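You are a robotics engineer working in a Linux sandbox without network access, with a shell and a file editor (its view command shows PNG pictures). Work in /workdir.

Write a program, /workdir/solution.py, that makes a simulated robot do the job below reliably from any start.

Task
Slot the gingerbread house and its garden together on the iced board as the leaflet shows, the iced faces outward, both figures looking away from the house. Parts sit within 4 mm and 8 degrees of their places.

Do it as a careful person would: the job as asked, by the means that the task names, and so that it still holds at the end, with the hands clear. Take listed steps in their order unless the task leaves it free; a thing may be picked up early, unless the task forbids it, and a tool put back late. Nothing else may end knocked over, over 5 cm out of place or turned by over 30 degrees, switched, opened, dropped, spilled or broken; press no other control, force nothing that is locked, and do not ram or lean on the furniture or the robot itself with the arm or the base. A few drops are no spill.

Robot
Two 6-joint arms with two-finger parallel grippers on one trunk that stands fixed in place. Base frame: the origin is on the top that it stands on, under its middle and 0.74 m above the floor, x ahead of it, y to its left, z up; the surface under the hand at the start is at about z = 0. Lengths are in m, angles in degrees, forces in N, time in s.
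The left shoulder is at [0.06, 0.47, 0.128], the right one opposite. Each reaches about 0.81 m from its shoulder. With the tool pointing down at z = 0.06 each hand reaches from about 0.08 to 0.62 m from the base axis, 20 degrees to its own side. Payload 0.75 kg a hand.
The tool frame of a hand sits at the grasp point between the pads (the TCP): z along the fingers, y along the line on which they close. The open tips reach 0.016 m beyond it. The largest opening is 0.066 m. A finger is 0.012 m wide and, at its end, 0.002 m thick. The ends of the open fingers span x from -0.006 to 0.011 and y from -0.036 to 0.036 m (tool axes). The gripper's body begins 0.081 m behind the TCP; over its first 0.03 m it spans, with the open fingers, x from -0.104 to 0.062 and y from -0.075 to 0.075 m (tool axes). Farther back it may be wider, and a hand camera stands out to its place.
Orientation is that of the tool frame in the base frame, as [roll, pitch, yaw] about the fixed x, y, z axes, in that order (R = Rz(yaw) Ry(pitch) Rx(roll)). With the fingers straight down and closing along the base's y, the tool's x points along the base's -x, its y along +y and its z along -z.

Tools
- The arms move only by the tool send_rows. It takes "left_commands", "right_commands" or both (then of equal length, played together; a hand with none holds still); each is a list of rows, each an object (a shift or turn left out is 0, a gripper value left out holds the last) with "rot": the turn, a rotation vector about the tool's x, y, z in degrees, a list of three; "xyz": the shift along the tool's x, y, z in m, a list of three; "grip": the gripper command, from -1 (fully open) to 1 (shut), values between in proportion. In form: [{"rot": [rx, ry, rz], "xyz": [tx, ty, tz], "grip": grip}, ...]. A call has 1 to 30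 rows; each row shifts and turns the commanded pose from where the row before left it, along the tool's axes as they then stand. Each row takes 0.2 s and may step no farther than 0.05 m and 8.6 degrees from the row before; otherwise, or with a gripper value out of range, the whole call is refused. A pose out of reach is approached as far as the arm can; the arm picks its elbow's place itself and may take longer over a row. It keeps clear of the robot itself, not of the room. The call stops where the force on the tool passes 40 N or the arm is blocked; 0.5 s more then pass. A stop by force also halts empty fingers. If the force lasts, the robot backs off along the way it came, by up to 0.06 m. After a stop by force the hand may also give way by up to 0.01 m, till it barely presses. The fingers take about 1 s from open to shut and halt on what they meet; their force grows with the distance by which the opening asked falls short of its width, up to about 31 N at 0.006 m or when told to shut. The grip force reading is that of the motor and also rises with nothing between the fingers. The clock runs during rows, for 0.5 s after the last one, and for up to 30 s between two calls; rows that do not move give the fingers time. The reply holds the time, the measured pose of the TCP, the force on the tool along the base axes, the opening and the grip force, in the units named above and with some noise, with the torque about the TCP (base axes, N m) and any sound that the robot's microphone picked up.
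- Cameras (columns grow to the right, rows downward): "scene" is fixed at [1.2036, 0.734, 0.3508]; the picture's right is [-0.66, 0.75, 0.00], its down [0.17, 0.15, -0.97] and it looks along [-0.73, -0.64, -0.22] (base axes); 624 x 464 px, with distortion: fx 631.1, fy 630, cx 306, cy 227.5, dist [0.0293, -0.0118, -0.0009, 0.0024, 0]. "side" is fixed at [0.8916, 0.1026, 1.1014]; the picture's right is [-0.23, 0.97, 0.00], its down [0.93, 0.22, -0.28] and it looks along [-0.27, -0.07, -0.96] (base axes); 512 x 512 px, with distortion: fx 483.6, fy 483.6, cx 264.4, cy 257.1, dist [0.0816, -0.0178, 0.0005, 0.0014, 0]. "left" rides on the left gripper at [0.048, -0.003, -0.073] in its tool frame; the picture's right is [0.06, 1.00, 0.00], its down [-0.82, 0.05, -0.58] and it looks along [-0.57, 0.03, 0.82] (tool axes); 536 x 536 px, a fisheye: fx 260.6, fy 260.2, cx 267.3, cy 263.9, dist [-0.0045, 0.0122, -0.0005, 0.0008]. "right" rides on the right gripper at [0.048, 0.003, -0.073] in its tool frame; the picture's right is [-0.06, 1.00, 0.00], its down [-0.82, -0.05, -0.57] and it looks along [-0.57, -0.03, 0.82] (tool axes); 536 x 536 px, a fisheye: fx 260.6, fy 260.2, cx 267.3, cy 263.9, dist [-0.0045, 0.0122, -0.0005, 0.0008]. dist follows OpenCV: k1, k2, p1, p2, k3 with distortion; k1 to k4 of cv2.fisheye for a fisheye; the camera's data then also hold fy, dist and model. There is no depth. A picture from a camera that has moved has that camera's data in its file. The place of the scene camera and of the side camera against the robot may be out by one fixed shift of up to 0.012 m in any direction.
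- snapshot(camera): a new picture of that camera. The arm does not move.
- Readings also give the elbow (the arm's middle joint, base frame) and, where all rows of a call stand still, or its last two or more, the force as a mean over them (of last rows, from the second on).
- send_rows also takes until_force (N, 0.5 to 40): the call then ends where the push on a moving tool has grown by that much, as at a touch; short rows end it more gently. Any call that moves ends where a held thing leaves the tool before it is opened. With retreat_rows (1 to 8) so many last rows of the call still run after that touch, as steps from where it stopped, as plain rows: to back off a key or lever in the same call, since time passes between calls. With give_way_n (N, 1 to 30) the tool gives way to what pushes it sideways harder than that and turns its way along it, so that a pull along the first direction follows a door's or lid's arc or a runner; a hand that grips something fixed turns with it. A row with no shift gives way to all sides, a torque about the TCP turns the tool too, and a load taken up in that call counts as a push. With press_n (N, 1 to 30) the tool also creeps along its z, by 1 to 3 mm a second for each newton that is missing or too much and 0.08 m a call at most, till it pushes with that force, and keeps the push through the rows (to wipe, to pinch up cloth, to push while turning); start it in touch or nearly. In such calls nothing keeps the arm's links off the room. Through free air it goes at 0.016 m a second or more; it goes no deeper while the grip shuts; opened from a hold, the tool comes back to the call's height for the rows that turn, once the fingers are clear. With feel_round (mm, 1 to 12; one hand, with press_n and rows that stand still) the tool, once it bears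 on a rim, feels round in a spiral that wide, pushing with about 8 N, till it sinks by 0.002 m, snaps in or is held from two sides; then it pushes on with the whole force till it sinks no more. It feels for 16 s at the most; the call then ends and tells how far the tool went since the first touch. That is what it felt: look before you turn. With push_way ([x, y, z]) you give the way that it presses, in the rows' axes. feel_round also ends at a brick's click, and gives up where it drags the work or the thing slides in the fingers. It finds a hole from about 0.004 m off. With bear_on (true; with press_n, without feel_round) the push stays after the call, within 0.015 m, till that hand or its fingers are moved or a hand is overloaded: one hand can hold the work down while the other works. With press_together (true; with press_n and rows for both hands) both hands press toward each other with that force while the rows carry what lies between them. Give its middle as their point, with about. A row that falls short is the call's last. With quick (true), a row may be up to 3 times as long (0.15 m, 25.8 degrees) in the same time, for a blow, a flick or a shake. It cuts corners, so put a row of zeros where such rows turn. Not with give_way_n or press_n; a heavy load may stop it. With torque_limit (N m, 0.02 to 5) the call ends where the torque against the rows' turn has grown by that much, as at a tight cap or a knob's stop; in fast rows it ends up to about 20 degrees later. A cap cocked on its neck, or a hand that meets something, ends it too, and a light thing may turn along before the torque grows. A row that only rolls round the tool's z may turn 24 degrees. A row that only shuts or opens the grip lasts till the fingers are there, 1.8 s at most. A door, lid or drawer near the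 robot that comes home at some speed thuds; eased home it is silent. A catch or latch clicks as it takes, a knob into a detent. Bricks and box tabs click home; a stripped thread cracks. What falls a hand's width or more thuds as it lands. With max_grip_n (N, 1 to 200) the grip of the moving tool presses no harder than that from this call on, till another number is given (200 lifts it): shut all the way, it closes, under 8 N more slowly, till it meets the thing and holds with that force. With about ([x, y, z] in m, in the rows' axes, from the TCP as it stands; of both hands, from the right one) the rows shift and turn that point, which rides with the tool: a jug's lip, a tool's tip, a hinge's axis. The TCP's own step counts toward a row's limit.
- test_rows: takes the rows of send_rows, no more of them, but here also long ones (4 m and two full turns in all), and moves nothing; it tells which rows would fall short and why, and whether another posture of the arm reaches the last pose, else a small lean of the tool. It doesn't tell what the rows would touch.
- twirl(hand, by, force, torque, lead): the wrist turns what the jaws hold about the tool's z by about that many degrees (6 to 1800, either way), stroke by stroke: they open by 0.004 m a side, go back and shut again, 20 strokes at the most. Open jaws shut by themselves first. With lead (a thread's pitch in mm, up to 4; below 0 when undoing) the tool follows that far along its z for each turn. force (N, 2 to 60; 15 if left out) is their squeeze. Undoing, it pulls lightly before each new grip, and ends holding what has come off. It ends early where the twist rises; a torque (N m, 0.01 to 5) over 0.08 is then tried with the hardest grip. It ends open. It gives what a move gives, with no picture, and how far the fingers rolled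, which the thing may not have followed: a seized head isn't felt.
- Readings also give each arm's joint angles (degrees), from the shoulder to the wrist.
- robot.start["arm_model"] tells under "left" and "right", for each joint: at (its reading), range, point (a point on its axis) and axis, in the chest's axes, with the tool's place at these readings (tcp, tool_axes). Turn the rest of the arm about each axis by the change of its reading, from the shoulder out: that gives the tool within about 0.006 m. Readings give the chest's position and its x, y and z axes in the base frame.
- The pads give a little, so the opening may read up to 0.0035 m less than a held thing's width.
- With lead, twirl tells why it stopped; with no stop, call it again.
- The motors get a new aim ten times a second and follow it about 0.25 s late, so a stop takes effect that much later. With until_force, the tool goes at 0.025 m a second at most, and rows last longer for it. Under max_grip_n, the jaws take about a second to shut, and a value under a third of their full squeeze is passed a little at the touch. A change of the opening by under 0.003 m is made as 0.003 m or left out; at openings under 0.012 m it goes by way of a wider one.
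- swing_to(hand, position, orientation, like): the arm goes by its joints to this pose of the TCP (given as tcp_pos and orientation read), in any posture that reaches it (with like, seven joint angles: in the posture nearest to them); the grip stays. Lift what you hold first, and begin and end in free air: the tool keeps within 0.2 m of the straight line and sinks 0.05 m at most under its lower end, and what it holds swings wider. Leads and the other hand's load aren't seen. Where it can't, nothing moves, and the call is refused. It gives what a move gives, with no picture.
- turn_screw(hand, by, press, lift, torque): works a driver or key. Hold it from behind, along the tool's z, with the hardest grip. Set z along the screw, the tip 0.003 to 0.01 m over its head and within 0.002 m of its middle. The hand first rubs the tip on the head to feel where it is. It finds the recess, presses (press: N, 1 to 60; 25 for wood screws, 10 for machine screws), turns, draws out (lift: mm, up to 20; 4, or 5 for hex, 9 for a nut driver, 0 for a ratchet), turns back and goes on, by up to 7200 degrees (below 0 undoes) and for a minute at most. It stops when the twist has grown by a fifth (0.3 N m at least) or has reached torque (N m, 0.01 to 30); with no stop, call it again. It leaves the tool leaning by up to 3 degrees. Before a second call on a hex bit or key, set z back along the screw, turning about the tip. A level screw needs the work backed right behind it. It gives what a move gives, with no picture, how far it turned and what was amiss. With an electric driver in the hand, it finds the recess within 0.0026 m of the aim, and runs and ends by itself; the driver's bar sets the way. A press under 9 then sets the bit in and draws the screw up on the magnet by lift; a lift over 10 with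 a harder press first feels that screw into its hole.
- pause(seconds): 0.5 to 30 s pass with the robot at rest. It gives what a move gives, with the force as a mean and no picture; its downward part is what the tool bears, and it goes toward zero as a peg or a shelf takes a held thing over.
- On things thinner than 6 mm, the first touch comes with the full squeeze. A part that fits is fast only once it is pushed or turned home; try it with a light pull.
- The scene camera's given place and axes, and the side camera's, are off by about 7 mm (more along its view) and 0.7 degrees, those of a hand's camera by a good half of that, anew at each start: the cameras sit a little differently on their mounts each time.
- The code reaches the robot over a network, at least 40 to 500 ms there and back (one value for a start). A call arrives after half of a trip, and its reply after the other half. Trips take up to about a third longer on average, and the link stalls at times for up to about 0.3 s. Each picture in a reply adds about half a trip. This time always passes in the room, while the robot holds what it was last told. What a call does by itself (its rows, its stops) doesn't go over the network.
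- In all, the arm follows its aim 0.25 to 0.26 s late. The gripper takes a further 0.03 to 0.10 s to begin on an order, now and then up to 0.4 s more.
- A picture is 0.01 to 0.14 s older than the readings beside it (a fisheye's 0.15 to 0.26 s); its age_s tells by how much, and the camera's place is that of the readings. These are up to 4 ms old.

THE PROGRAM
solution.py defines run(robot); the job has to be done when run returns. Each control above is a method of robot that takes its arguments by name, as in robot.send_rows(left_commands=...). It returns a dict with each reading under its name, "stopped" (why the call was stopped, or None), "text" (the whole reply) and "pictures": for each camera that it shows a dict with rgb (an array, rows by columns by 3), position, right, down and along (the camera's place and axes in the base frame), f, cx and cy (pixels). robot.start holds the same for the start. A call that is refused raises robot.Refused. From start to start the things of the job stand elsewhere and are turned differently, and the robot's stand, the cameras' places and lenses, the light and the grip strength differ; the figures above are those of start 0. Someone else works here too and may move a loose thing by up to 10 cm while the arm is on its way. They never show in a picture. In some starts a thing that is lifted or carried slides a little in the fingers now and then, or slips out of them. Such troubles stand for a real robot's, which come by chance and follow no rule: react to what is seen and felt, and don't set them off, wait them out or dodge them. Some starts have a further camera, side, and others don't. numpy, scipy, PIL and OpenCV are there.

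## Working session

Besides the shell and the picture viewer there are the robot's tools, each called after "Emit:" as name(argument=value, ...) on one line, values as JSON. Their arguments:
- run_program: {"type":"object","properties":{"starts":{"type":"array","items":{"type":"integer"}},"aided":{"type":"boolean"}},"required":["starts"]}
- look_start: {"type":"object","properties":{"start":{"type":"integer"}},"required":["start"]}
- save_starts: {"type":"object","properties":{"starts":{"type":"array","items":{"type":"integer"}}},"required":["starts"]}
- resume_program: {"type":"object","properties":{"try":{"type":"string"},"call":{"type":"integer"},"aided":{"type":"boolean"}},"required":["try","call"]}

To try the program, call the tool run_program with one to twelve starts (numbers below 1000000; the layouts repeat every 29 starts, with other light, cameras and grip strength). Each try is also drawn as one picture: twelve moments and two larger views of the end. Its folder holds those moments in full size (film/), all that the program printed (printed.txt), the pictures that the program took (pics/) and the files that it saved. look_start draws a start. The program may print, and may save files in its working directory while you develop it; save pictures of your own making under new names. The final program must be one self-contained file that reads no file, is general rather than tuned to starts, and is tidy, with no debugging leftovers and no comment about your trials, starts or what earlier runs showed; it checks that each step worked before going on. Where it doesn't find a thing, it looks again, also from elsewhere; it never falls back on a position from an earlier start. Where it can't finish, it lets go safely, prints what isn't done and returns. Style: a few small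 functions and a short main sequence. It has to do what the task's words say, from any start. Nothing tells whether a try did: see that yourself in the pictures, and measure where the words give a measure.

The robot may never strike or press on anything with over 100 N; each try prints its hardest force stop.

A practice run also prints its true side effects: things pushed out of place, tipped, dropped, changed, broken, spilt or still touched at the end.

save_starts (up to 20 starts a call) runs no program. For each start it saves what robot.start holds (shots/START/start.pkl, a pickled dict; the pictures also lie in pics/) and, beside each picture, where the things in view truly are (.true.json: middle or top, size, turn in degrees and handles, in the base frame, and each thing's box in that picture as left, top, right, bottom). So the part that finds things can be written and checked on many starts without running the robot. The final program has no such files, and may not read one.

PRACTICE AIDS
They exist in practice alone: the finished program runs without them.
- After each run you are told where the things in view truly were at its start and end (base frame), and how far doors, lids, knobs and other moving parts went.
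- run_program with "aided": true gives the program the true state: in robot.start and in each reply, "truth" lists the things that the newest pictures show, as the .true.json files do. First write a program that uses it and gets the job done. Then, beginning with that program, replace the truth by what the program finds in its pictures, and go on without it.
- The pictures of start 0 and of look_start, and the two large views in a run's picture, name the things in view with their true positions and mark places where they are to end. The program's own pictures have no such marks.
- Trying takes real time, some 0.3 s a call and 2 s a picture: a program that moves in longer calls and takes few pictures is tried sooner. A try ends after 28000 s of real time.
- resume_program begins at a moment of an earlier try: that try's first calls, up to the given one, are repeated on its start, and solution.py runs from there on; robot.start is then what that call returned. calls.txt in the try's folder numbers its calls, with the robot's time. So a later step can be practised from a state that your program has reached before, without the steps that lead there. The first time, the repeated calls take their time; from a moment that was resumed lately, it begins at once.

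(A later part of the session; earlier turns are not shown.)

```bash
cd /workdir && cat src/p3_belief.py src/p4_vision.py
```

```text
# ---------------------------------------------------------------- what is believed

class Belief:
    """The joint covariance of everything that is estimated; the means live in their owners."""

    def __init__(self):
        self.covariance, self.owners = np.zeros((0, 0)), []

    def add(self, owner, sigma):
        start = len(self.covariance)
        self.covariance = np.pad(self.covariance, (0, len(sigma)))
        owner.block = np.arange(start, start + len(sigma))
        self.owners.append(owner)
        self.reset(owner.block, sigma)

    def reset(self, block, sigma):
        self.fade(block, sigma, 0)

    def fade(self, block, sigma, kept):
        self.covariance[block] *= kept
        self.covariance[:, block] *= kept
        self.loosen(block, sigma * np.sqrt(1 - kept ** 2))

    def loosen(self, block, sigma):
        self.covariance[block, block] += sigma ** 2

    def correct(self, linearise):
        """An iterated Kalman update; linearise gives a twist's Jacobian and its normal equations."""
        done = np.zeros(len(self.covariance))
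        for _ in range(3):
            jacobian, hessian, gradient = linearise()
            spread = self.covariance @ jacobian.T
            gain = spread @ np.linalg.inv(np.eye(6) + hessian @ jacobian @ spread)
            step = gain @ (gradient + hessian @ jacobian @ done) - done
            for owner in self.owners:
                if step[owner.block].any():
                    owner.nudge(step[owner.block])
            done += step
        self.covariance -= gain @ hessian @ spread.T
        self.covariance = (self.covariance + self.covariance.T) / 2


class Thing:
    """A rigid thing, placed relative to a parent: another thing, an arm or, with None, the table."""

    def __init__(self, belief, kind, parent, local, sigma):
        self.belief, self.kind, self.parent, self.local = belief, kind, parent, local
        self.shape, self.support, self.edges_seen = SHAPES[kind], 0., 0
        belief.add(self, sigma)

    def pose(self):
        return self.parent.pose() @ self.local if self.parent else self.local

    def put(self, parent, local, sigma):
        self.parent, self.local = parent, local
        self.belief.reset(self.block, sigma)

    def nudge(self, step):
        self.local = self.local @ from_twist(step)

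    def jacobian(self):
        """How the thing's twist in the base frame depends on all estimated errors."""
        result = self.parent.jacobian() if self.parent else np.zeros((6, len(self.belief.covariance)))
        result[:, self.block] = adjoint(self.pose())
        return result

    def slabs(self, pose, eye):
        return [(slab, pose @ slab.frame) for slab in self.shape]

    def distance(self, pose, points):
        return np.min([slab.distance(apply(inverse(pose @ slab.frame), points)) for slab in self.shape], 0)

    def bounds(self):
        """Middle and radius of a ball around the thing, in its own frame."""
        first = self.shape[0]
        return apply(first.frame, first.centre), np.linalg.norm(first.extent) + 6 * MM

    @functools.cache
    def spheres(self):
        """Rows of x, y, z and radius that stand for the thing while it is carried."""
        rows = []
        for slab in self.shape:
            grid = np.stack(np.meshgrid(*[np.linspace(c - e + 2 * MM, c + e - 2 * MM, int(e / (4.5 * MM)) + 1 + (e > 4 * MM))
                                          if e > 4 * MM else [c] for c, e in zip(slab.centre, slab.extent)]), -1).reshape(-1, 3)
            grid = grid[slab.distance(grid) < 1 * MM]
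            rows.append(np.c_[apply(slab.frame, grid), np.full(len(grid), 3 * MM)])
        return np.vstack(rows)


class Lollipop(Thing):
    """A ball at the origin and a stick along -z; their outlines turn toward the eye."""

    def slabs(self, pose, eye):
        centre, axis, view = pose[:3, 3], pose[:3, 2], pose[:3, 3] - eye
        return [(self.shape[0], aimed(centre, np.cross(view, axis + 1e-6), view)), (self.shape[1], aimed(centre, axis, view))]

    def distance(self, pose, points):
        local = apply(inverse(pose), points)
        stick = np.linalg.norm(local - np.clip(local[..., 2:], -50 * MM, 0) * EZ, axis=-1) - 2 * MM
        return np.minimum(stick, np.linalg.norm(local, axis=-1) - 10 * MM)

    def bounds(self):
        return -20 * MM * EZ, 33 * MM

    def spheres(self):
        return np.array([(0, 0, 0, 10)] + [(0, 0, -z, 2) for z in range(13, 50, 5)]) * MM


class ArmModel:
    """Where a hand and its camera truly are, given what the motors read."""

    SLACK = sigmas(0.5, 0.5, 0.5, 0.1, 0.1, 0.1)
    PRIOR = np.r_[np.array([1.5, 1.5, 2, 2.5, 2.5, 2.5, 0.01, 0.12, 0.15, 0.2, 0.2, 0.01]) * DEG,
                  sigmas(2.5, 2.5, 3, 0.35, 0.35, 0.35), SLACK]

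    def __init__(self, belief, name):
        self.belief, self.name, self.side = belief, name, 1 if name == "left" else -1
        self.shoulder = np.array([0.06, 0.47 * self.side, 0.128])
        self.mount = aimed(np.array([0.0475, -0.003 * self.side, -0.0726]), np.array([-0.5745, 0.0344 * self.side, 0.8178]),
                           np.array([-0.8163, 0.049 * self.side, -0.5755]))
        self.errors = np.r_[np.zeros(6), np.array([0, 0.05, 0.25, 0.15, 0.15, 0]) * DEG, np.zeros(12)]
        self.offsets, self.give, self.mount_error, self.slack = self.errors.reshape(4, 6)
        self.q, self.opening, self.white_balance, self.cached = np.zeros(6), 0.066, None, None
        self.rest = joint_angles(self.shoulder, at(380, 370 * self.side, 260, yaw=180, roll=180))
        belief.add(self, self.PRIOR)

    def read(self, q, opening):
        """Takes new readings; what was known of the slack fades as the arm moves on."""
        kept = np.exp(-np.abs(q - self.q).max() / (25 * DEG))
        self.belief.fade(self.block[18:], self.SLACK, kept)
        self.slack *= kept
        self.q, self.opening, self.cached = q, opening, None

    def nudge(self, step):
        self.errors += step
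        self.cached = None

    def bend(self, q):
        """How far the true joint angles lie from the readings q."""
        return self.offsets + self.give * gravity_torques(*chain(self.shoulder, q))

    def state(self):
        if self.cached is None:
            true = self.q + self.bend(self.q)
            self.cached = (true, *chain(self.shoulder, true))
        return self.cached

    def pose(self):
        return self.state()[1] @ from_twist(self.slack)

    def camera(self):
        return self.pose() @ self.mount @ from_twist(self.mount_error)

    def jacobian(self, of_camera=False):
        _, tool, axes, points = self.state()
        joints = np.vstack([np.cross(points, axes).T, axes.T])
        result = np.zeros((6, len(self.belief.covariance)))
        result[:, self.block] = np.hstack([joints, joints * gravity_torques(tool, axes, points),
                                           adjoint(self.camera()) * of_camera, adjoint(tool)])
        return result

    def spheres(self, q, opening):
        """Centres and radii of balls that fill hand and arm at true joint angles of shape (..., 6)."""
        tool, _, points = chain(self.shoulder, q)
        hand = HAND_SPHERES[:, :3] + np.outer(JAW_SIDES * opening / 2, EY)
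        hand = hand @ np.swapaxes(tool[..., :3, :3], -1, -2) + tool[..., None, :3, 3]
        shares = np.linspace(0, 1, 7)[1:, None]
        links = [points[..., None, a, :] + shares * (points[..., None, b, :] - points[..., None, a, :])
                 for a, b in ((3, 2), (2, 1))]
        return np.concatenate([hand] + links, -2), np.r_[HAND_SPHERES[:, 3], np.full(12, 0.045)]


# ---------------------------------------------------------------- seeing

# Log red over green, log green over blue and log brightness of each colour, and how far they vary.
SHADES = np.array([(0, 0, 0), (0.21, 0.48, -0.6), (0.54, 0.66, -1.35), (-0.32, 0.63, -1.45), (0.33, 0.53, -1.7),
                   (0, 0.14, -0.12), (0.07, 0.22, -0.65), (1.15, 0.35, -1.3), (0.28, 1.5, -0.95), (0.03, 0.22, -1.3)])
SPREADS = np.array([(9, 9, 9), (0.05, 0.08, 0.42), (0.1, 0.18, 0.45), (0.14, 0.14, 0.42), (0.1, 0.15, 0.38),
                    (0.05, 0.08, 0.2), (0.07, 0.13, 0.6), (0.25, 0.2, 0.45), (0.1, 0.35, 0.4), (0.08, 0.12, 0.45)])


def shades(rgb):
    logs = np.log(np.maximum(rgb, 0) + 0.03)
    return np.stack([logs[..., 0] - logs[..., 1], logs[..., 1] - logs[..., 2], logs.mean(-1)], -1)


def unlikeness(shade, colour):
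    return np.linalg.norm((shade - SHADES[colour]) / SPREADS[colour], axis=-1)


class Picture:
    """A picture of a fisheye hand camera, scaled so that the table's wood has its usual colour."""

    def __init__(self, arm, data):
        self.arm, self.q, self.opening, self.bends = arm, arm.q, arm.opening, np.asarray(data["dist"])
        self.focal, self.centre = np.array([data["f"], data["fy"]]), np.array([data["cx"], data["cy"]])
        self.rgb = np.float32(data["rgb"]) / 255
        self.lit = cv2.erode(np.uint8(cv2.blur(self.rgb.max(2), (5, 5)) > 0.02), np.ones((5, 5)), borderValue=0)
        if arm.white_balance is None:
            arm.white_balance = self.balance()
        self.rgb *= np.float32(arm.white_balance)

    def balance(self):
        x, y = np.meshgrid(np.arange(0.3, 0.62, 0.005), np.arange(0.2, 0.65, 0.005) * self.arm.side)
        rgb = self.sample(self.project(apply(inverse(self.arm.camera()), np.stack([x, y, 0 * x], -1))))
        wood = rgb[np.linalg.norm((shades(rgb) - SHADES[WOOD]) / (0.15, 0.25, 0.5), axis=-1) < 1.5]
        return np.array([0.74, 0.585, 0.335]) / np.median(wood, 0) if len(wood) > 50 else np.ones(3)

    def stretch(self, angle):
        return 1 + np.polyval(np.r_[self.bends[::-1], 0], angle ** 2)

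    def project(self, points):
        radius = np.hypot(points[..., 0], points[..., 1]) + 1e-12
        angle = np.minimum(np.arctan2(radius, points[..., 2]), 1.6)
        return points[..., :2] * (angle * self.stretch(angle) / radius)[..., None] * self.focal + self.centre

    def rays(self, pixels):
        flat = (pixels - self.centre) / self.focal
        angle = radius = np.linalg.norm(flat, axis=-1) + 1e-12
        for _ in range(4):
            angle = radius / self.stretch(angle)
        return np.concatenate([flat * (np.sin(angle) / radius)[..., None], np.cos(angle)[..., None]], -1)

    def sample(self, pixels, image=None):
        pixels = np.float32(pixels)
        return cv2.remap(self.rgb if image is None else image, pixels[..., 0], pixels[..., 1], cv2.INTER_LINEAR)

    def shows(self, pixels):
        return self.sample(pixels[None], self.lit)[0] > 0 if len(pixels) else np.zeros(0, bool)

    def slopes(self, points, normals):
        """How far edge points move along their normals in the picture for a twist in the camera's frame."""
        pixels = self.project(points)
        along = np.stack([np.sum((self.project(points + 1e-6 * axis) - pixels) * normals, 1) for axis in np.eye(3)], 1) / 1e-6
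        return np.c_[along, np.cross(points, along)]

    def find_edges(self, pixels, normals, inner, outer, reach):
        """Offsets and scores of the three likeliest steps from the inner to the outer colour along each normal."""
        offsets = np.arange(-np.ceil(reach) - 2, np.ceil(reach) + 2.1, 0.5)
        line = pixels[:, None] + offsets[:, None] * normals[:, None]
        aside = 0.7 * normals[:, None, ::-1] * (1, -1)
        profile = (self.sample(line + aside) + self.sample(line - aside)) / 2
        strength = np.linalg.norm(profile[:, 5:-1] + profile[:, 4:-2] - profile[:, 2:-4] - profile[:, 1:-5], axis=-1)
        before, peak, after = strength[:, :-2], strength[:, 1:-1], strength[:, 2:]
        found = offsets[4:-4] + 0.25 * (before - after) / np.minimum(before - 2 * peak + after, -1e-9)
        shade = shades(profile)
        inside, outside = unlikeness(shade, inner[:, None]), unlikeness(shade, outer[:, None])
        contrast = inside[:, 8:] - inside[:, :-8] + np.clip(outside[:, :-8] - outside[:, 8:], -1.5, 1.5)
        score = (np.clip(contrast / 3, 0, 1) * np.exp(-(inside[:, :-8] / 4.5) ** 2) * np.clip(peak / 0.12, 0, 1)
                 * (0.4 + 0.6 * np.exp(-(outside[:, 8:] / 4.5) ** 2)) * ((peak >= before) & (peak > after)))
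        best = np.argsort(-score, 1)[:, :3]
        return np.clip(np.take_along_axis(found, best, 1), -99, 99), np.take_along_axis(score, best, 1)


class Sight:
    """Matches things to pictures and feeds what is seen to the belief."""

    def __init__(self, belief, arms, things):
        self.belief, self.arms, self.things = belief, arms, things

    def family(self, head):
        return [head] + [thing for thing in self.things if thing.parent is head]

    def cast(self, eye, rays, poses, balls):
        """Range, colour and thing that each ray meets first; the balls of the robot count as no thing."""
        with np.errstate(divide="ignore", invalid="ignore"):
            ranges = np.where(rays[:, 2] < 0, -eye[2] / rays[:, 2], 9.)
        spots = eye + rays * ranges[:, None]
        colours = np.where((rays[:, 2] < 0) & (spots[:, 0] < 0.68) & (np.abs(spots[:, 1]) < 0.75), WOOD, ANY)
        owners = np.full(len(rays), None)
        for thing, pose in poses.items():
            middle, radius = thing.bounds()
            toward = apply(pose, middle) - eye
            k = np.flatnonzero(toward @ toward - np.maximum(rays @ toward, 0) ** 2 < radius ** 2)
            for slab, frame in thing.slabs(pose, eye) if len(k) else ():
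                far, colour = slab.hit(apply(inverse(frame), eye), rays[k] @ frame[:3, :3])
                nearer = far < ranges[k]
                ranges[k[nearer]], colours[k[nearer]], owners[k[nearer]] = far[nearer], colour[nearer], thing
        for centres, radii in balls:
            apart = np.linalg.norm(centres - eye, axis=1) > radii + 0.02
            centres, radii = centres[apart] - eye, radii[apart] + 0.5 * MM
            along = rays @ centres.T
            far = np.where((np.sum(centres ** 2, 1) - along ** 2 < radii ** 2) & (along > 0), along - radii, np.inf).min(1)
            nearer = far < ranges
            ranges[nearer], colours[nearer], owners[nearer] = far[nearer], ANY, None
        return ranges, colours, owners

    def outline(self, picture, members, moved, limit):
        """Edge points of the members, moved in the camera's frame, that should show with a contrast.

        Gives their owners, places in the camera's frame, normals in the picture and inner and outer colours.
        """
        camera = picture.arm.camera()
        eye, displacement = camera[:3, 3], camera @ moved @ inverse(camera)
        poses = {thing: displacement @ thing.pose() if thing in members else thing.pose() for thing in self.things}
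        owners, points, tangents = [], [], []
        for thing in members:
            for slab, frame in thing.slabs(poses[thing], eye):
                view = apply(inverse(frame), eye) - slab.edges[:, 0]
                first, second = (np.sum(view * slab.edges[:, k], 1) > 0 for k in (2, 3))
                edges = slab.edges[((first != second) | first & (slab.rim != slab.colour)) & (slab.colour != WOOD)]
                points.append(apply(inverse(camera) @ frame, edges[:, 0]))
                tangents.append(edges[:, 1] @ (inverse(camera) @ frame)[:3, :3].T)
                owners += [thing] * len(edges)
        owners, points, tangents = np.array(owners), np.vstack(points), np.vstack(tangents)
        pixels = picture.project(points)
        along = picture.project(points + 1e-4 * tangents) - pixels
        density = np.linalg.norm(along, axis=1) * 1e4 * np.linalg.norm(points, axis=1) / picture.focal[0]
        k = np.flatnonzero(picture.shows(pixels) & ((np.arange(len(points)) * 0.618) % 1 < density))
        k = k[np.linspace(0, len(k) - 1, min(len(k), 2 * limit)).astype(int)]
        owners, points, pixels, normals = owners[k], points[k], pixels[k], unit(along[k, ::-1] * (1, -1))
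        rays = picture.rays(np.vstack([pixels - 1.3 * normals, pixels + 1.3 * normals])) @ camera[:3, :3].T
        balls = [arm.spheres(arm.state()[0], arm.opening) for arm in self.arms]
        ranges, colours, hits = (result.reshape(2, -1) for result in self.cast(eye, rays, poses, balls))
        beyond = ranges / np.linalg.norm(points, axis=1) - 1
        own = (hits == owners) & (np.abs(beyond) < 0.07)
        flip = ~own[0] | (colours[0] == ANY) | own[1] & (colours[1] != ANY) & (colours[1] < colours[0])
        inner, outer = np.where(flip, colours[::-1], colours)
        k = own.any(0) & (own | (beyond > -0.02)).all(0) & (inner != outer) & (inner != ANY) & np.where(flip, own[1], own[0])
        return owners[k], points[k], (normals * np.where(flip, -1, 1)[:, None])[k], inner[k], outer[k]

    def relative(self, picture, thing):
        """How the thing's twist in the camera's frame depends on all estimated errors."""
        return adjoint(inverse(picture.arm.camera())) @ (thing.jacobian() - picture.arm.jacobian(of_camera=True))

    def align(self, picture, members):
        """Finds the rigid move that lays the members' edges on the picture's, from many starts within the doubt.

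        Gives the move, the matches, and for every edge point its owner and whether it was matched.
        """
        jacobian = self.relative(picture, members[0])
        doubt = jacobian @ self.belief.covariance @ jacobian.T + np.diag(sigmas(0.2, 0.2, 0.2, 0.02, 0.02, 0.02) ** 2)
        stiffness, moved, reach = np.linalg.inv(doubt), np.eye(4), np.inf
        while True:
            owners, points, normals, inner, outer = self.outline(picture, members, moved, 100 + 50 * min(len(members), 5))
            if len(points) < 12:
                return moved, None, owners, np.zeros(len(points), bool)
            slopes, pixels = picture.slopes(points, normals), picture.project(points)
            first = reach == np.inf
            reach = np.clip(3 * np.sqrt(np.sum(slopes @ doubt * slopes, 1).mean()), 3, 45) if first else max(3, reach / 4)
            offsets, scores = picture.find_edges(pixels, normals, inner, outer, reach)
            so_far, twists = to_twist(moved), np.zeros((1, 6))
            if first and reach > 3:
                twists = np.vstack([twists, RNG.multivariate_normal(np.zeros(6), 1.5 * doubt, 10 + 2 * int(reach), method="eigh")])
            for width in np.geomspace(max(reach / 3.5, 1.5), max(reach / 20, 0.7), 8):
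                misses = offsets - (twists @ slopes.T)[..., None]
                weights = scores * np.exp(-0.5 * (misses / width) ** 2)
                agreement = weights.max(-1)
                misses, weights = np.sum(weights * misses, -1) / (weights.sum(-1) + 1e-9), agreement / width ** 2
                hessians = np.swapaxes(weights[..., None] * slopes, 1, 2) @ slopes + stiffness
                pulls = (weights * misses) @ slopes - (twists + so_far) @ stiffness
                twists = twists + np.linalg.solve(hessians, pulls[..., None])[..., 0]
            best = np.argmax(agreement.sum(1) - 0.5 * np.sum((twists + so_far) @ stiffness * (twists + so_far), 1))
            before, moved = moved, from_twist(twists[best]) @ moved
            if reach <= 3:
                break
        misses = np.abs(offsets - (slopes @ twists[best])[:, None])
        pick = np.argmax(scores * np.exp(-0.5 * (misses / 1.2) ** 2), 1)[:, None]
        offsets, scores, misses = (np.take_along_axis(values, pick, 1)[:, 0] for values in (offsets, scores, misses))
        matches = apply(inverse(before), points), pixels + offsets[:, None] * normals, normals, scores
        return moved, matches, owners, (scores > 0.15) & (misses < 1.1 + 0.4 * MM * picture.focal[0] / np.linalg.norm(points, axis=1))

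    def absorb(self, picture, thing, local, seen, normals, scores, start):
        """Corrects the belief by one thing's matched edge points, given in its own frame."""
        def linearise():
            points = apply(inverse(picture.arm.camera()) @ thing.pose(), local)
            misses, slopes = np.sum((seen - picture.project(points)) * normals, 1), picture.slopes(points, normals)
            return self.relative(picture, thing), slopes.T * weights @ slopes, slopes.T * weights @ misses

        points = apply(start, local)
        noise = np.hypot(0.35, 0.25 * MM * picture.focal[0] / np.linalg.norm(points, axis=1))
        misses = np.sum((seen - picture.project(points)) * normals, 1)
        weights = scores / (noise ** 2 + 2 * misses ** 2) * min(0.5, 40 / len(local))
        self.belief.correct(linearise)

    def match(self, picture, members, needed=0.5):
        """Matches things that move as one and, if enough of their edges are there, believes it."""
        moved, matches, owners, good = self.align(picture, members)
        accepted = good.sum() >= 15 and good.mean() >= needed
        seen_from = {thing: inverse(picture.arm.camera()) @ thing.pose() for thing in members}
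        for thing in members:
            k = good & (owners == thing)
            thing.edges_seen = np.sum(owners == thing)
            thing.support = k.sum() / max(thing.edges_seen, 1)
            if accepted and k.sum() >= 5 and thing.support > 0.3:
                points, seen, normals, scores = (values[k] for values in matches)
                self.absorb(picture, thing, apply(inverse(seen_from[thing]), points), seen, normals, scores, moved @ seen_from[thing])
        return accepted

    def probes(self, members, base):
        """Points on and around the members, with the colour that should (+1) or should not (-1) be there."""
        rows, share = [], int(np.clip(150 / len(members) / len(members[0].shape), 16, 60))
        for thing in members:
            pose = base @ inverse(members[0].pose()) @ thing.pose()
            for slab, frame in thing.slabs(pose, pose[:3, 3] + EZ + 0.3 * EX):
                flat = RNG.uniform(slab.low - 8 * MM, slab.high + 8 * MM, (4000, 2))
                distance = slab.distance(np.insert(flat, 1, 0, 1))
                points = apply(frame, np.insert(flat, 1, -slab.half, 1))
                shown = (points[:, 2] > (base[2, 3] if thing.parent is members[0] else 0)) & (slab.colour != WOOD)
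                inside = (distance < 0) & (slab.lookup(slab.colours, flat) == slab.colour)
                outside = (distance > 4 * MM) & (distance < 0.2 * slab.size + 8 * MM)
                for chosen, sign in ((inside, 1), (outside, -1)):
                    rows += [(*point, slab.colour, sign) for point in points[chosen & shown][:share]]
        return np.array(rows)

    def unexplained(self, picture, members):
        """For each colour of the members, how like it the pixels are that no other thing accounts for."""
        camera, (height, width) = picture.arm.camera(), picture.lit.shape
        pixels = np.stack(np.meshgrid(np.arange(1.5, width, 4), np.arange(1.5, height, 4)), -1)
        poses = {thing: thing.pose() for thing in self.things if thing not in members}
        known = self.cast(camera[:3, 3], picture.rays(pixels.reshape(-1, 2)) @ camera[:3, :3].T, poses, [])[1]
        shade, result = shades(picture.rgb), {}
        for colour in {slab.colour for thing in members for slab in thing.shape}:
            taken = np.isin(known, (WHITE, SUGAR) if colour in (WHITE, SUGAR) else colour).reshape(pixels.shape[:2])
            taken = cv2.resize(cv2.dilate(np.uint8(taken), np.ones((3, 3))), (width, height))
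            result[colour] = np.float32(np.exp(-(unlikeness(shade, colour) / 3) ** 2) * (taken == 0))
        return result

    def sweep(self, views, probes, region, step, yaws):
        """Turns and shifts within the region that lay the probes on their colours, the likeliest first."""
        border = int(np.hypot(probes[:, 0], probes[:, 1]).max() / step) + 2
        xs, ys = (low + step * np.arange(-border, int((high - low) / step) + border + 1) for low, high in region)
        keys, layers = [(round(z / (2 * step)), int(colour)) for _, _, z, colour, _ in probes], {}
        for level, colour in set(keys):
            grid = np.stack(np.meshgrid(xs, ys, [level * 2 * step], indexing="ij"), -1)[:, :, 0]
            layer = sum(picture.sample(picture.project(apply(inverse(camera), grid)), likeness[colour])
                        for picture, camera, likeness in views)
            layers[level, colour] = cv2.blur(layer, (2, 2), anchor=(0, 0))
        scores = np.zeros((len(yaws), len(xs) - 2 * border, len(ys) - 2 * border), np.float32)
        for score, yaw in zip(scores, yaws):
            cells = np.floor(apply(turn(EZ * yaw), probes[:, :3]) / step).astype(int) + border
            for (i, j, _), key, sign in zip(cells, keys, probes[:, 4]):
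                score += np.float32(sign) * layers[key][i:i + score.shape[0], j:j + score.shape[1]]
        while True:
            k, i, j = np.unravel_index(scores.argmax(), scores.shape)
            yield shift((xs[i + border], ys[j + border], 0)) @ turn(EZ * yaws[k])
            near = int(0.02 / step)
            scores[np.abs(wrap(yaws - yaws[k])) < 25 * DEG, max(i - near, 0):i + near, max(j - near, 0):j + near] = -np.inf

    def recall(self, pictures):
        """Goes through pictures, each with its arm as it stood then."""
        for picture in pictures:
            arm = picture.arm
            now = arm.q, arm.opening
            arm.read(picture.q, picture.opening)
            yield picture
            arm.read(*now)

    def locate(self, pictures, head, postures, region, yaws, sigma, step, count=3):
        """Searches a region for a thing, in any of its postures, and believes the best candidate if it is good."""
        members, ranked = self.family(head), []
        views = [(picture, picture.arm.camera(), self.unexplained(picture, members)) for picture in self.recall(pictures)]
        for posture in postures:
            for _, move in zip(range(count), self.sweep(views, self.probes(members, posture), region, step, yaws)):
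                head.put(None, move @ posture, sigma)
                good = np.concatenate([self.align(picture, members)[3] for picture in self.recall(pictures)])
                ranked.append((good.sum() - 1.2 * np.sum(~good), move @ posture))
        score, pose = max(ranked, key=lambda entry: entry[0])
        head.put(None, pose if score > 25 else NOWHERE, sigma)
        return score > 25 and any([self.match(picture, members) for picture in self.recall(pictures)])
```

```bash
cd /workdir && cat src/p5_plan.py src/p6_arm.py
```

```text
# ---------------------------------------------------------------- planning

def strain(q):
    """Grows as joint angles near their limits or the elbow straightens; infinite beyond the limits."""
    margins = np.minimum((q - LOW) / (np.array([5, 6, 26, 20, 15, 15]) * DEG), (HIGH - q) / (12 * DEG))
    return np.where(within_limits(q), np.sum(np.clip(1 - margins, 0, 1) ** 2, -1), np.inf)


def crowding(gaps):
    return np.where(gaps > 1.2 * MM, 1.5 * np.clip(1 - gaps / (7 * MM), 0, 1) ** 2, np.inf)


def between(a, b, step):
    return np.linspace(a, b, int(np.abs(b - a).max() / step) + 2)


OUTERMOST = [0, 1, 10, 11, 38, 39, 42, 43, 56, 57, 60, 61, 86, 91, 92, 97, 98, 99]


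class Room:
    """Finds ways and viewpoints that keep an arm, with what it carries, clear of everything else."""

    def __init__(self, sight):
        self.sight, self.things = sight, sight.things

    def other(self, arm):
        return next(other for other in self.sight.arms if other is not arm)

    def balls(self, arm, q, opening):
        centres, radii = arm.spheres(q, opening)
        for load in self.things:
            if load.parent is arm:
                tool, rows = chain(arm.shoulder, q)[0] @ load.local, load.spheres()
                centres = np.concatenate([centres, rows[:, :3] @ np.swapaxes(tool[..., :3, :3], -1, -2)
                                          + tool[..., None, :3, 3]], -2)
                radii = np.r_[radii, rows[:, 3]]
        return centres, radii

    def space(self, centres, radii, ignore=()):
        """The distance of each ball from the table and the things on it, true up to 6 cm."""
        radii = np.broadcast_to(radii, centres.shape[:-1])
        gaps = centres[..., 2] - radii
        for thing in self.things:
            if thing not in ignore and not isinstance(thing.parent, ArmModel):
                pose, (middle, radius) = thing.pose(), thing.bounds()
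                near = np.sum((centres - apply(pose, middle)) ** 2, -1) < (radii + radius + np.clip(gaps, 0, 0.06)) ** 2
                if near.any():
                    gaps[near] = np.minimum(gaps[near], thing.distance(pose, centres[near]) - radii[near])
        return gaps

    def apart(self, centres, radii, arm, postures):
        """The distance of sets of balls from an arm in any of its postures, less a margin."""
        theirs, sizes = self.balls(arm, postures, arm.opening)
        ours, few = (radii > 5 * MM) | (np.arange(len(radii)) % 5 == 0), (sizes > 5 * MM) | (np.arange(len(sizes)) % 5 == 0)
        gaps = cdist(centres[:, ours].reshape(-1, 3), theirs[:, few].reshape(-1, 3)) - np.tile(sizes[few], len(postures))
        return (gaps.min(1).reshape(len(centres), -1) - radii[ours]).min(1) - 15 * MM

    def clearance(self, arm, q):
        centres, radii = self.balls(arm, q, arm.opening)
        other = self.other(arm)
        return np.minimum(self.space(centres, radii).min(1), self.apart(centres, radii, other, other.state()[0][None]))

    def raised(self, arm, q):
        """A posture and the same with the hand higher and nearer to the shoulder."""
        tool = chain(arm.shoulder, q)[0]
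        inward = unit((arm.shoulder - tool[:3, 3]) * (1, 1, 0))
        moves = [EZ * up + inward * back for up in (0.03, 0.07, 0.13) for back in (0, 0.03, 0.08)]
        moves += [-tool[:3, 2] * back for back in (0.03, 0.06, 0.1)]
        postures = joint_angles(arm.shoulder, np.array([shift(move) @ tool for move in moves]))
        return [q, *postures[within_limits(postures)]]

    def route(self, arm, start, goal):
        """Postures from start to goal with as wide a berth between them as can be had."""
        ends = np.array([start, goal])
        tight, places = self.clearance(arm, ends), chain(arm.shoulder, ends)[0][:, :3, 3]
        berths = {}

        def berth(a, b):
            key = a.tobytes() + b.tobytes()
            if key not in berths:
                q = between(a, b, 1.2 * DEG)
                gaps = self.clearance(arm, q)
                away = np.linalg.norm(chain(arm.shoulder, q)[0][:, None, :3, 3] - places, axis=-1)
                berths[key] = np.where(gaps >= (tight - 1.5 * MM + 0.15 * away).min(1), np.inf, gaps).min()
            return berths[key]

        middles = [[]] + [[q] for q in self.raised(arm, (start + goal) / 2)[1::3] + [arm.rest]]
        routes = [[start, first, *middle, last, goal] for first in self.raised(arm, start)
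                  for last in self.raised(arm, goal) for middle in middles]
        routes.sort(key=lambda route: np.linalg.norm(np.diff(route, axis=0) * (1, 1.3, 1, 0.4, 0.5, 0.3), axis=1).sum())
        for wanted, tries in ((30 * MM, 150), (15 * MM, 400), (6 * MM, 1000)):
            for route in routes[:tries]:
                legs = list(zip(route, route[1:]))
                if all(berth(a, b) >= wanted for a, b in [legs[0], legs[-1]] + legs[1:-1]):
                    return route
        raise Trouble(f"no free way for the {arm.name} arm")

    def rough_costs(self, arm, tools, opening, ignore):
        """A quick lower bound of site_costs, from the joints and a few balls of the hand."""
        costs = 3 * strain(joint_angles(arm.shoulder, tools)).max(-1)
        k = np.isfinite(costs)
        hand = (HAND_SPHERES[:, :3] + np.outer(JAW_SIDES * opening / 2, EY))[OUTERMOST]
        centres = hand @ np.swapaxes(tools[k][:, 0, :3, :3], -1, -2) + tools[k][:, :1, :3, 3]
        costs[k] += crowding(self.space(centres, HAND_SPHERES[OUTERMOST, 3], ignore).min(1))
        return costs

    def site_costs(self, arm, tools, opening, ignore):
        """How hard it is to put the hand at all poses of a set, for sets of shape (sets, poses, 4, 4)."""
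        q = joint_angles(arm.shoulder, tools)
        centres, radii = arm.spheres(np.nan_to_num(q), opening)
        gaps = self.space(centres, radii, ignore) - np.where(radii > 16 * MM, 4 * MM, 0)
        return 3 * strain(q).max(1) + crowding(gaps.min((1, 2)))

    def viewpoint(self, arm, points, facing, poses, others, near, avoid=()):
        """The posture from which an arm's camera best sees some points, clear of the other arm's postures."""
        focus, count, other = points.mean(0), 5000, self.other(arm)
        azimuth, elevation = RNG.uniform(0, 2 * np.pi, count), RNG.uniform(15, 80, count) * DEG
        toward = -np.c_[np.cos(azimuth) * np.cos(elevation), np.sin(azimuth) * np.cos(elevation), np.sin(elevation)]
        distance = RNG.uniform(0.14, 0.3, count)
        across = unit(np.cross(toward, RNG.normal(size=(count, 3))))
        cameras = np.tile(np.eye(4), (count, 1, 1))
        cameras[:, :3] = np.stack([across, np.cross(toward, across), toward, focus - toward * distance[:, None]], -1)
        q = joint_angles(arm.shoulder, cameras @ at(roll=-20) @ inverse(arm.mount))
        merit = (0.25 + np.abs(toward @ facing)) / distance ** 0.7 / (1 + strain(q))
        merit /= 1 + 0.4 * np.nan_to_num(np.abs(q - near)).max(1)
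        for earlier in avoid:
            merit *= np.clip(np.linalg.norm(cameras[:, :3, 3] - earlier, axis=1) / 0.12, 0.1, 1)
        order, best = np.argsort(-merit)[:np.count_nonzero(merit)], (0, None)
        for k in np.array_split(order, len(order) // 80 + 1) if len(order) else ():
            if merit[k[0]] < best[0]:
                break
            centres, radii = self.balls(arm, q[k], arm.opening)
            free = (self.apart(centres, radii, other, others) > 15 * MM) & (self.space(centres, radii).min(1) > 22 * MM)
            for i in k[free]:
                if merit[i] > best[0]:
                    eye = cameras[i, :3, 3]
                    balls = [arm.spheres(q[i], arm.opening), other.spheres(others[0], other.opening)]
                    ranges = self.sight.cast(eye, unit(points - eye), poses, balls)[0]
                    shown = np.mean(ranges > np.linalg.norm(points - eye, axis=1) - 8 * MM)
                    best = max(best, (merit[i] * shown ** 2, q[i]), key=lambda entry: entry[0])
        if best[1] is None:
            raise Trouble(f"no viewpoint for the {arm.name} arm")
        return best[1]


# ---------------------------------------------------------------- grasps

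PAD = np.array([(x, 0, 16 - depth) for depth in range(1, 30, 2) for x in range(-14, 20, 2)
                if -2 - 0.384 * depth < x < 8.5 + 0.33 * depth]) * MM


class Grasps:
    """Poses of the tool in a thing's frame that all close on one width, each with what speaks against it."""

    def __init__(self, poses, costs, width):
        self.poses, self.costs, self.width = np.array(poses), np.array(costs), width


def face_grasps(slab, leverage):
    """Grips on the two faces of a slab, from above and from either side."""
    spots = np.stack(np.meshgrid(*[np.arange(c - e - 9 * MM, c + e + 9 * MM, 3 * MM) if axis != 1 else [0]
                                   for axis, (c, e) in enumerate(zip(slab.centre, slab.extent))]), -1).reshape(-1, 3)
    poses, costs = [], []
    for lean in np.arange(-75, 76, 7.5) * DEG:
        for side in (-1, 1):
            tool = aimed(np.zeros(3), np.array([np.sin(lean), 0, -np.cos(lean)]), side * EY)
            pads = spots[:, None] + apply(tool, PAD)
            inside = slab.lookup(slab.colours, pads[..., ::2]) > 0
            area = 4 * inside.sum(1)
            middle = np.sum(pads[..., 0] * inside, 1) / np.maximum(inside.sum(1), 1)
            too_deep = slab.lookup(slab.colours, (spots + apply(tool, np.array([3, 0, -17]) * MM))[:, ::2]) > 0
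            for k in np.flatnonzero((area >= 100) & (inside[:, :10].mean(1) > 0.6) & ~too_deep):
                poses.append(slab.frame @ shift(spots[k]) @ tool)
                costs.append(3 * max(0, 1 - area[k] / 380) ** 2 + leverage * abs(middle[k]) + 0.5 * lean ** 2)
    return Grasps(poses, costs, 2 * slab.half)


def pinches(frame, width, depths, cost):
    """Grips on two opposite points that lie along a frame's y, at any angle about that line."""
    choices = [(lean, side, depth) for lean in np.arange(-82.5, 83, 7.5) for side in (0, 180) for depth in depths]
    return Grasps([frame @ at(pitch=lean) @ at(yaw=side, roll=180) @ at(x=-3, z=depth - 16) for lean, side, depth in choices],
                  [cost + 0.4 * (lean * DEG) ** 2 + 0.06 * (max(depths) - depth) for lean, _, depth in choices], width * MM)


RIMS = {"door": (22, 24, (10, 14)), "snowman": (13, 30, (6, 8)), "man": (29.5, 36, (8, 13)),
        "lower tree": (41.3, 30, (8,)), "upper tree": (41.3, 30, (8,))}


@functools.cache
def grasps_of(kind):
    if kind == "lollipop":
        return [pinches(np.eye(4), 20, (6, 8, 10, 13), 0)]
    if kind == "chimney":
        return [face_grasps(Slab([box(-half, half, 12, 34)], BISCUIT, width, frame=at(yaw=yaw)), 40)
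                for half, width, yaw in ((15, 24, 0), (12, 30, 90))]
    faces = [face_grasps(SHAPES[kind][0], 12 if kind == "roof" else 35)]
    return faces + [pinches(at(z=RIMS[kind][0], yaw=90), *RIMS[kind][1:], 0.8)] if kind in RIMS else faces


class Joint:
    """How a kind of part goes home.

    It comes along its way axis and edges meet at the levels (mm over its place). Its foot lies below its
    origin and is tipped to find the opening. Turns about its z axis that change nothing are listed.
    """

    def __init__(self, levels, tip=0., foot=(0, 0), way=EZ, turns=(0,)):
        self.levels, self.tip, self.way, self.turns = np.array(levels) * MM, tip, way, turns
        self.foot, self.half = -EZ * foot[0] * MM, foot[1] * MM

    def pose(self, place, height, tip=0., aside=(0, 0)):
        """The part's pose at a height over its place, tipped about its foot's lower edge and moved aside (mm)."""
        edge = self.foot - EY * np.sign(tip) * self.half
        move = self.way * height + (EX * aside[0] + np.cross(self.way, EX) * aside[1]) * MM
        return place @ shift(move) @ turn(EX * tip * DEG, edge)

    def height(self, place, pose, tip=0.):
        edge = self.foot - EY * np.sign(tip) * self.half
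        return (apply(inverse(place) @ pose, edge) - edge) @ self.way


TAB = dict(levels=[10], tip=11, foot=(10, 3))
JOINTS = {"wall": Joint(**TAB), "snowman": Joint(**TAB), "man": Joint(**TAB), "lower tree": Joint(**TAB),
          "door": Joint(**TAB, turns=(0, 180)), "fence": Joint(**TAB, turns=(0, 180)),
          "door gable": Joint([56, 28]), "window gable": Joint([56, 28]), "upper tree": Joint([54, 27], turns=(0, 180)),
          "roof": Joint([11], way=-EY), "chimney": Joint([7], turns=(0, 180)),
          "lollipop": Joint([12], tip=11, foot=(50, 2), turns=range(0, 360, 20))}
BACK, HOVER = shift(-EZ * 0.035), 6 * MM


class Plan:
    """A way to take a part and set it down: the grasp, the part's turn at the start, its place and its tipping."""

    def __init__(self, cost, arm=None, grasp=None, width=0., roll=None, place=None, tip=0.):
        self.cost, self.arm, self.grasp, self.width = cost, arm, grasp, width
        self.roll, self.place, self.tip = roll, place, tip


def plan_move(room, arm, part, places, joint):
    """The cheapest plan that takes a part to one of the places, each given with its own cost."""
    pose, best = part.pose(), Plan(np.inf)
    starts = [pose @ at(yaw=roll) for roll in (range(0, 360, 10) if part.kind == "lollipop" else (0,))]
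    ends = [(place, tip, cost) for place, cost in places for tip in {joint.tip, -joint.tip}]
    extra = np.array([cost for _, _, cost in ends])[:, None]
    for grasps in grasps_of(part.kind):
        g, wide, narrow = grasps.poses, grasps.width + 14 * MM, grasps.width + 7 * MM
        taking = np.array([[start @ g, start @ g @ BACK, shift(EZ * 0.02) @ start @ g] for start in starts]).swapaxes(1, 2)
        setting = np.array([[place @ g, place @ g @ BACK, joint.pose(place, joint.levels[0] / 2, tip) @ g,
                             joint.pose(place, joint.levels[0] + HOVER, tip) @ g] for place, tip, _ in ends]).swapaxes(1, 2)
        costs = (room.rough_costs(arm, taking, wide, (part,))[:, None] + grasps.costs
                 + room.rough_costs(arm, setting, narrow, (part,)) + extra)
        costs += RNG.uniform(0, 0.15, costs.shape)
        order = np.argsort(costs, None)[:min(3000, np.isfinite(costs).sum())]
        for batch in range(0, len(order), 100):
            i, j, k = np.unravel_index(order[batch:batch + 100], costs.shape)
            if costs[i[0], j[0], k[0]] > best.cost - 0.1:
                break
            exact = (room.site_costs(arm, taking[i, k], wide, (part,)) + grasps.costs[k]
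                     + room.site_costs(arm, setting[j, k], narrow, (part,)) + extra[j, 0])
            n = exact.argmin()
            if exact[n] < best.cost:
                best = Plan(exact[n], arm, g[k[n]], grasps.width, inverse(pose) @ starts[i[n]], *ends[j[n]][:2])
    return best


# ---------------------------------------------------------------- moving

class Arm(ArmModel):
    """Drives an arm whose soft joints stick until the command leads them by some play; poses are true ones."""

    STIFFNESS = np.array([43, 265, 227, 10.4, 37, 10.4])

    def __init__(self, robot, belief, name):
        super().__init__(belief, name)
        self.robot, self.command, self.partner = robot, None, None
        self.take_readings(robot.start)

    def take_readings(self, reply):
        tool = shift(reply[self.name + "_tcp_pos"])
        tool[:3, :3] = Rotation.from_euler("xyz", reply[self.name + "_orientation"], degrees=True).as_matrix()
        q = joint_angles(self.shoulder, tool)
        if np.isnan(q).any():
            q = np.delete(reply[self.name + "_joint angles"], 2) * DEG * np.where((1, 0, 0, 1, 0, 1), -self.side, 1)
        self.read(q, reply[self.name + "_width"])

    def hear(self, reply):
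        self.take_readings(reply)
        self.partner.take_readings(reply)
        if reply["stopped"]:
            self.command = self.q
            raise Trouble(f"the {self.name} arm stopped: {reply['stopped']}")

    def posture(self, pose):
        q = joint_angles(self.shoulder, pose @ inverse(from_twist(self.slack)))
        if not ((q > LOW - 7 * DEG) & (q < HIGH + 7 * DEG)).all():
            raise Trouble(f"a pose is out of the {self.name} arm's reach")
        return q

    def reading(self, posture):
        return posture - self.bend(posture - self.bend(posture))

    def aim(self, q, lean):
        """The command under which the joints read q while they slide in the direction of the lean."""
        load = -gravity_torques(*chain(self.shoulder, q))
        play = np.array([0.12, 0.1, 0.1, 0.05, 0.18, 0.15]) + np.array([0, 0.13, 0.06, 0, 0, 0]) * np.abs(load)
        return q + (play * lean + np.array([0, 0.165, 0.085, 0, 0, 0]) * load) * DEG

    def anchor(self):
        """Sets the command outright, in free air, to the one under which the arm stays where it is."""
        command = self.aim(self.q, 0)
        tool = chain(self.shoulder, command)[0]
        try:
            self.hear(self.robot.swing_to(
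                hand=self.name, position=tool[:3, 3].tolist(),
                orientation=Rotation.from_matrix(tool[:3, :3]).as_euler("xyz", degrees=True).tolist()))
        except self.robot.Refused:
            pass
        self.command = command

    def send(self, commands, grip=None):
        poses = chain(self.shoulder, np.vstack([self.command, *commands]))[0]
        twists = [to_twist(inverse(a) @ b) for a, b in zip(poses, poses[1:])]
        rows = [{"xyz": twist[:3].tolist(), "rot": (twist[3:] / DEG).tolist()} for twist in twists]
        if grip is not None:
            rows[0]["grip"] = float(grip)
        for first in range(0, len(rows), 30):
            self.hear(self.robot.send_rows(**{self.name + "_commands": rows[first:first + 30]}))
        self.command = commands[-1]

    def rows_to(self, start, end, pace):
        poses = chain(self.shoulder, np.linspace(start, end, 9))[0]
        distance, angle = 8 * np.max([gap(a, b) for a, b in zip(poses, poses[1:])], 0)
        return list(np.linspace(start, end, int(max(distance / pace, angle / min(8 * DEG, 5 * pace))) + 2)[1:])

    def drive(self, goals, pace, rests=0):
        """Takes the joints through readings; before a joint turns round, its play is taken up."""
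        commands, q = [self.command], self.q
        for goal in goals:
            lean = np.clip((goal - q) / (0.08 * DEG), -1, 1)
            if np.abs(self.aim(q, lean) - commands[-1]).max() > 0.3 * DEG:
                commands += self.rows_to(commands[-1], self.aim(q, lean), 0.04)
            commands += self.rows_to(commands[-1], self.aim(goal, lean), pace)
            q = goal
        self.send(commands[1:] + commands[-1:] * rests)

    def travel(self, route):
        self.drive([self.reading(q) for before, q in zip(route, route[1:]) if np.any(q != before)] or [self.q], 0.03, 3)
        self.anchor()

    def glide(self, *poses, pace=6 * MM):
        """Moves the hand along straight lines through poses."""
        poses = [self.pose(), *poses]
        self.drive([self.reading(self.posture(blend(a, b, share))) for a, b in zip(poses, poses[1:])
                    for share in np.linspace(0, 1, int(np.dot(gap(a, b), (60, 10))) + 2)[1:]], pace)

    def levers(self, spot):
        """How a spot of the tool moves and turns with each joint."""
        _, _, axes, points = self.state()
        return np.vstack([np.cross(axes, apply(self.pose(), spot) - points).T, axes.T])

    def error(self, target, spot):
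        return np.r_[apply(target, spot) - apply(self.pose(), spot), to_twist(target @ inverse(self.pose()))[3:]]

    def step(self, target, spot, force=np.zeros(3), rests=2):
        """A short move that brings a spot of the tool to where it is at a target pose, and pushes there."""
        weights = 1 / sigmas(0.3, 0.3, 0.8, 0.5, 0.5, 0.3)
        levers = self.levers(spot)
        scaled = levers * weights[:, None]
        change = np.linalg.solve(scaled.T @ scaled + np.eye(6) * 1000, scaled.T @ (self.error(target, spot) * weights))
        self.drive([self.q + change + force @ levers[:3] / self.STIFFNESS], 3 * MM, rests)

    def settle(self, target, spot=np.zeros(3), tolerance=0.8 * MM):
        """Works the hand toward a pose until the spot is within the tolerance, or as near as it gets."""
        for _ in range(4):
            if np.linalg.norm(self.error(target, spot) * (1, 1, 0.3, 0.02, 0.02, 0.04)) < tolerance:
                break
            self.step(target, spot)

    def relax(self):
        self.drive([self.q], 5 * MM)

    def set_opening(self, width):
        if abs(width - self.opening) > 3 * MM:
            self.send([self.command], np.clip(1 - width / 0.033, -1, 1))

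    def snapshot(self):
        reply = self.robot.snapshot(camera=self.name)
        self.hear(reply)
        return Picture(self, reply["pictures"][self.name])
```

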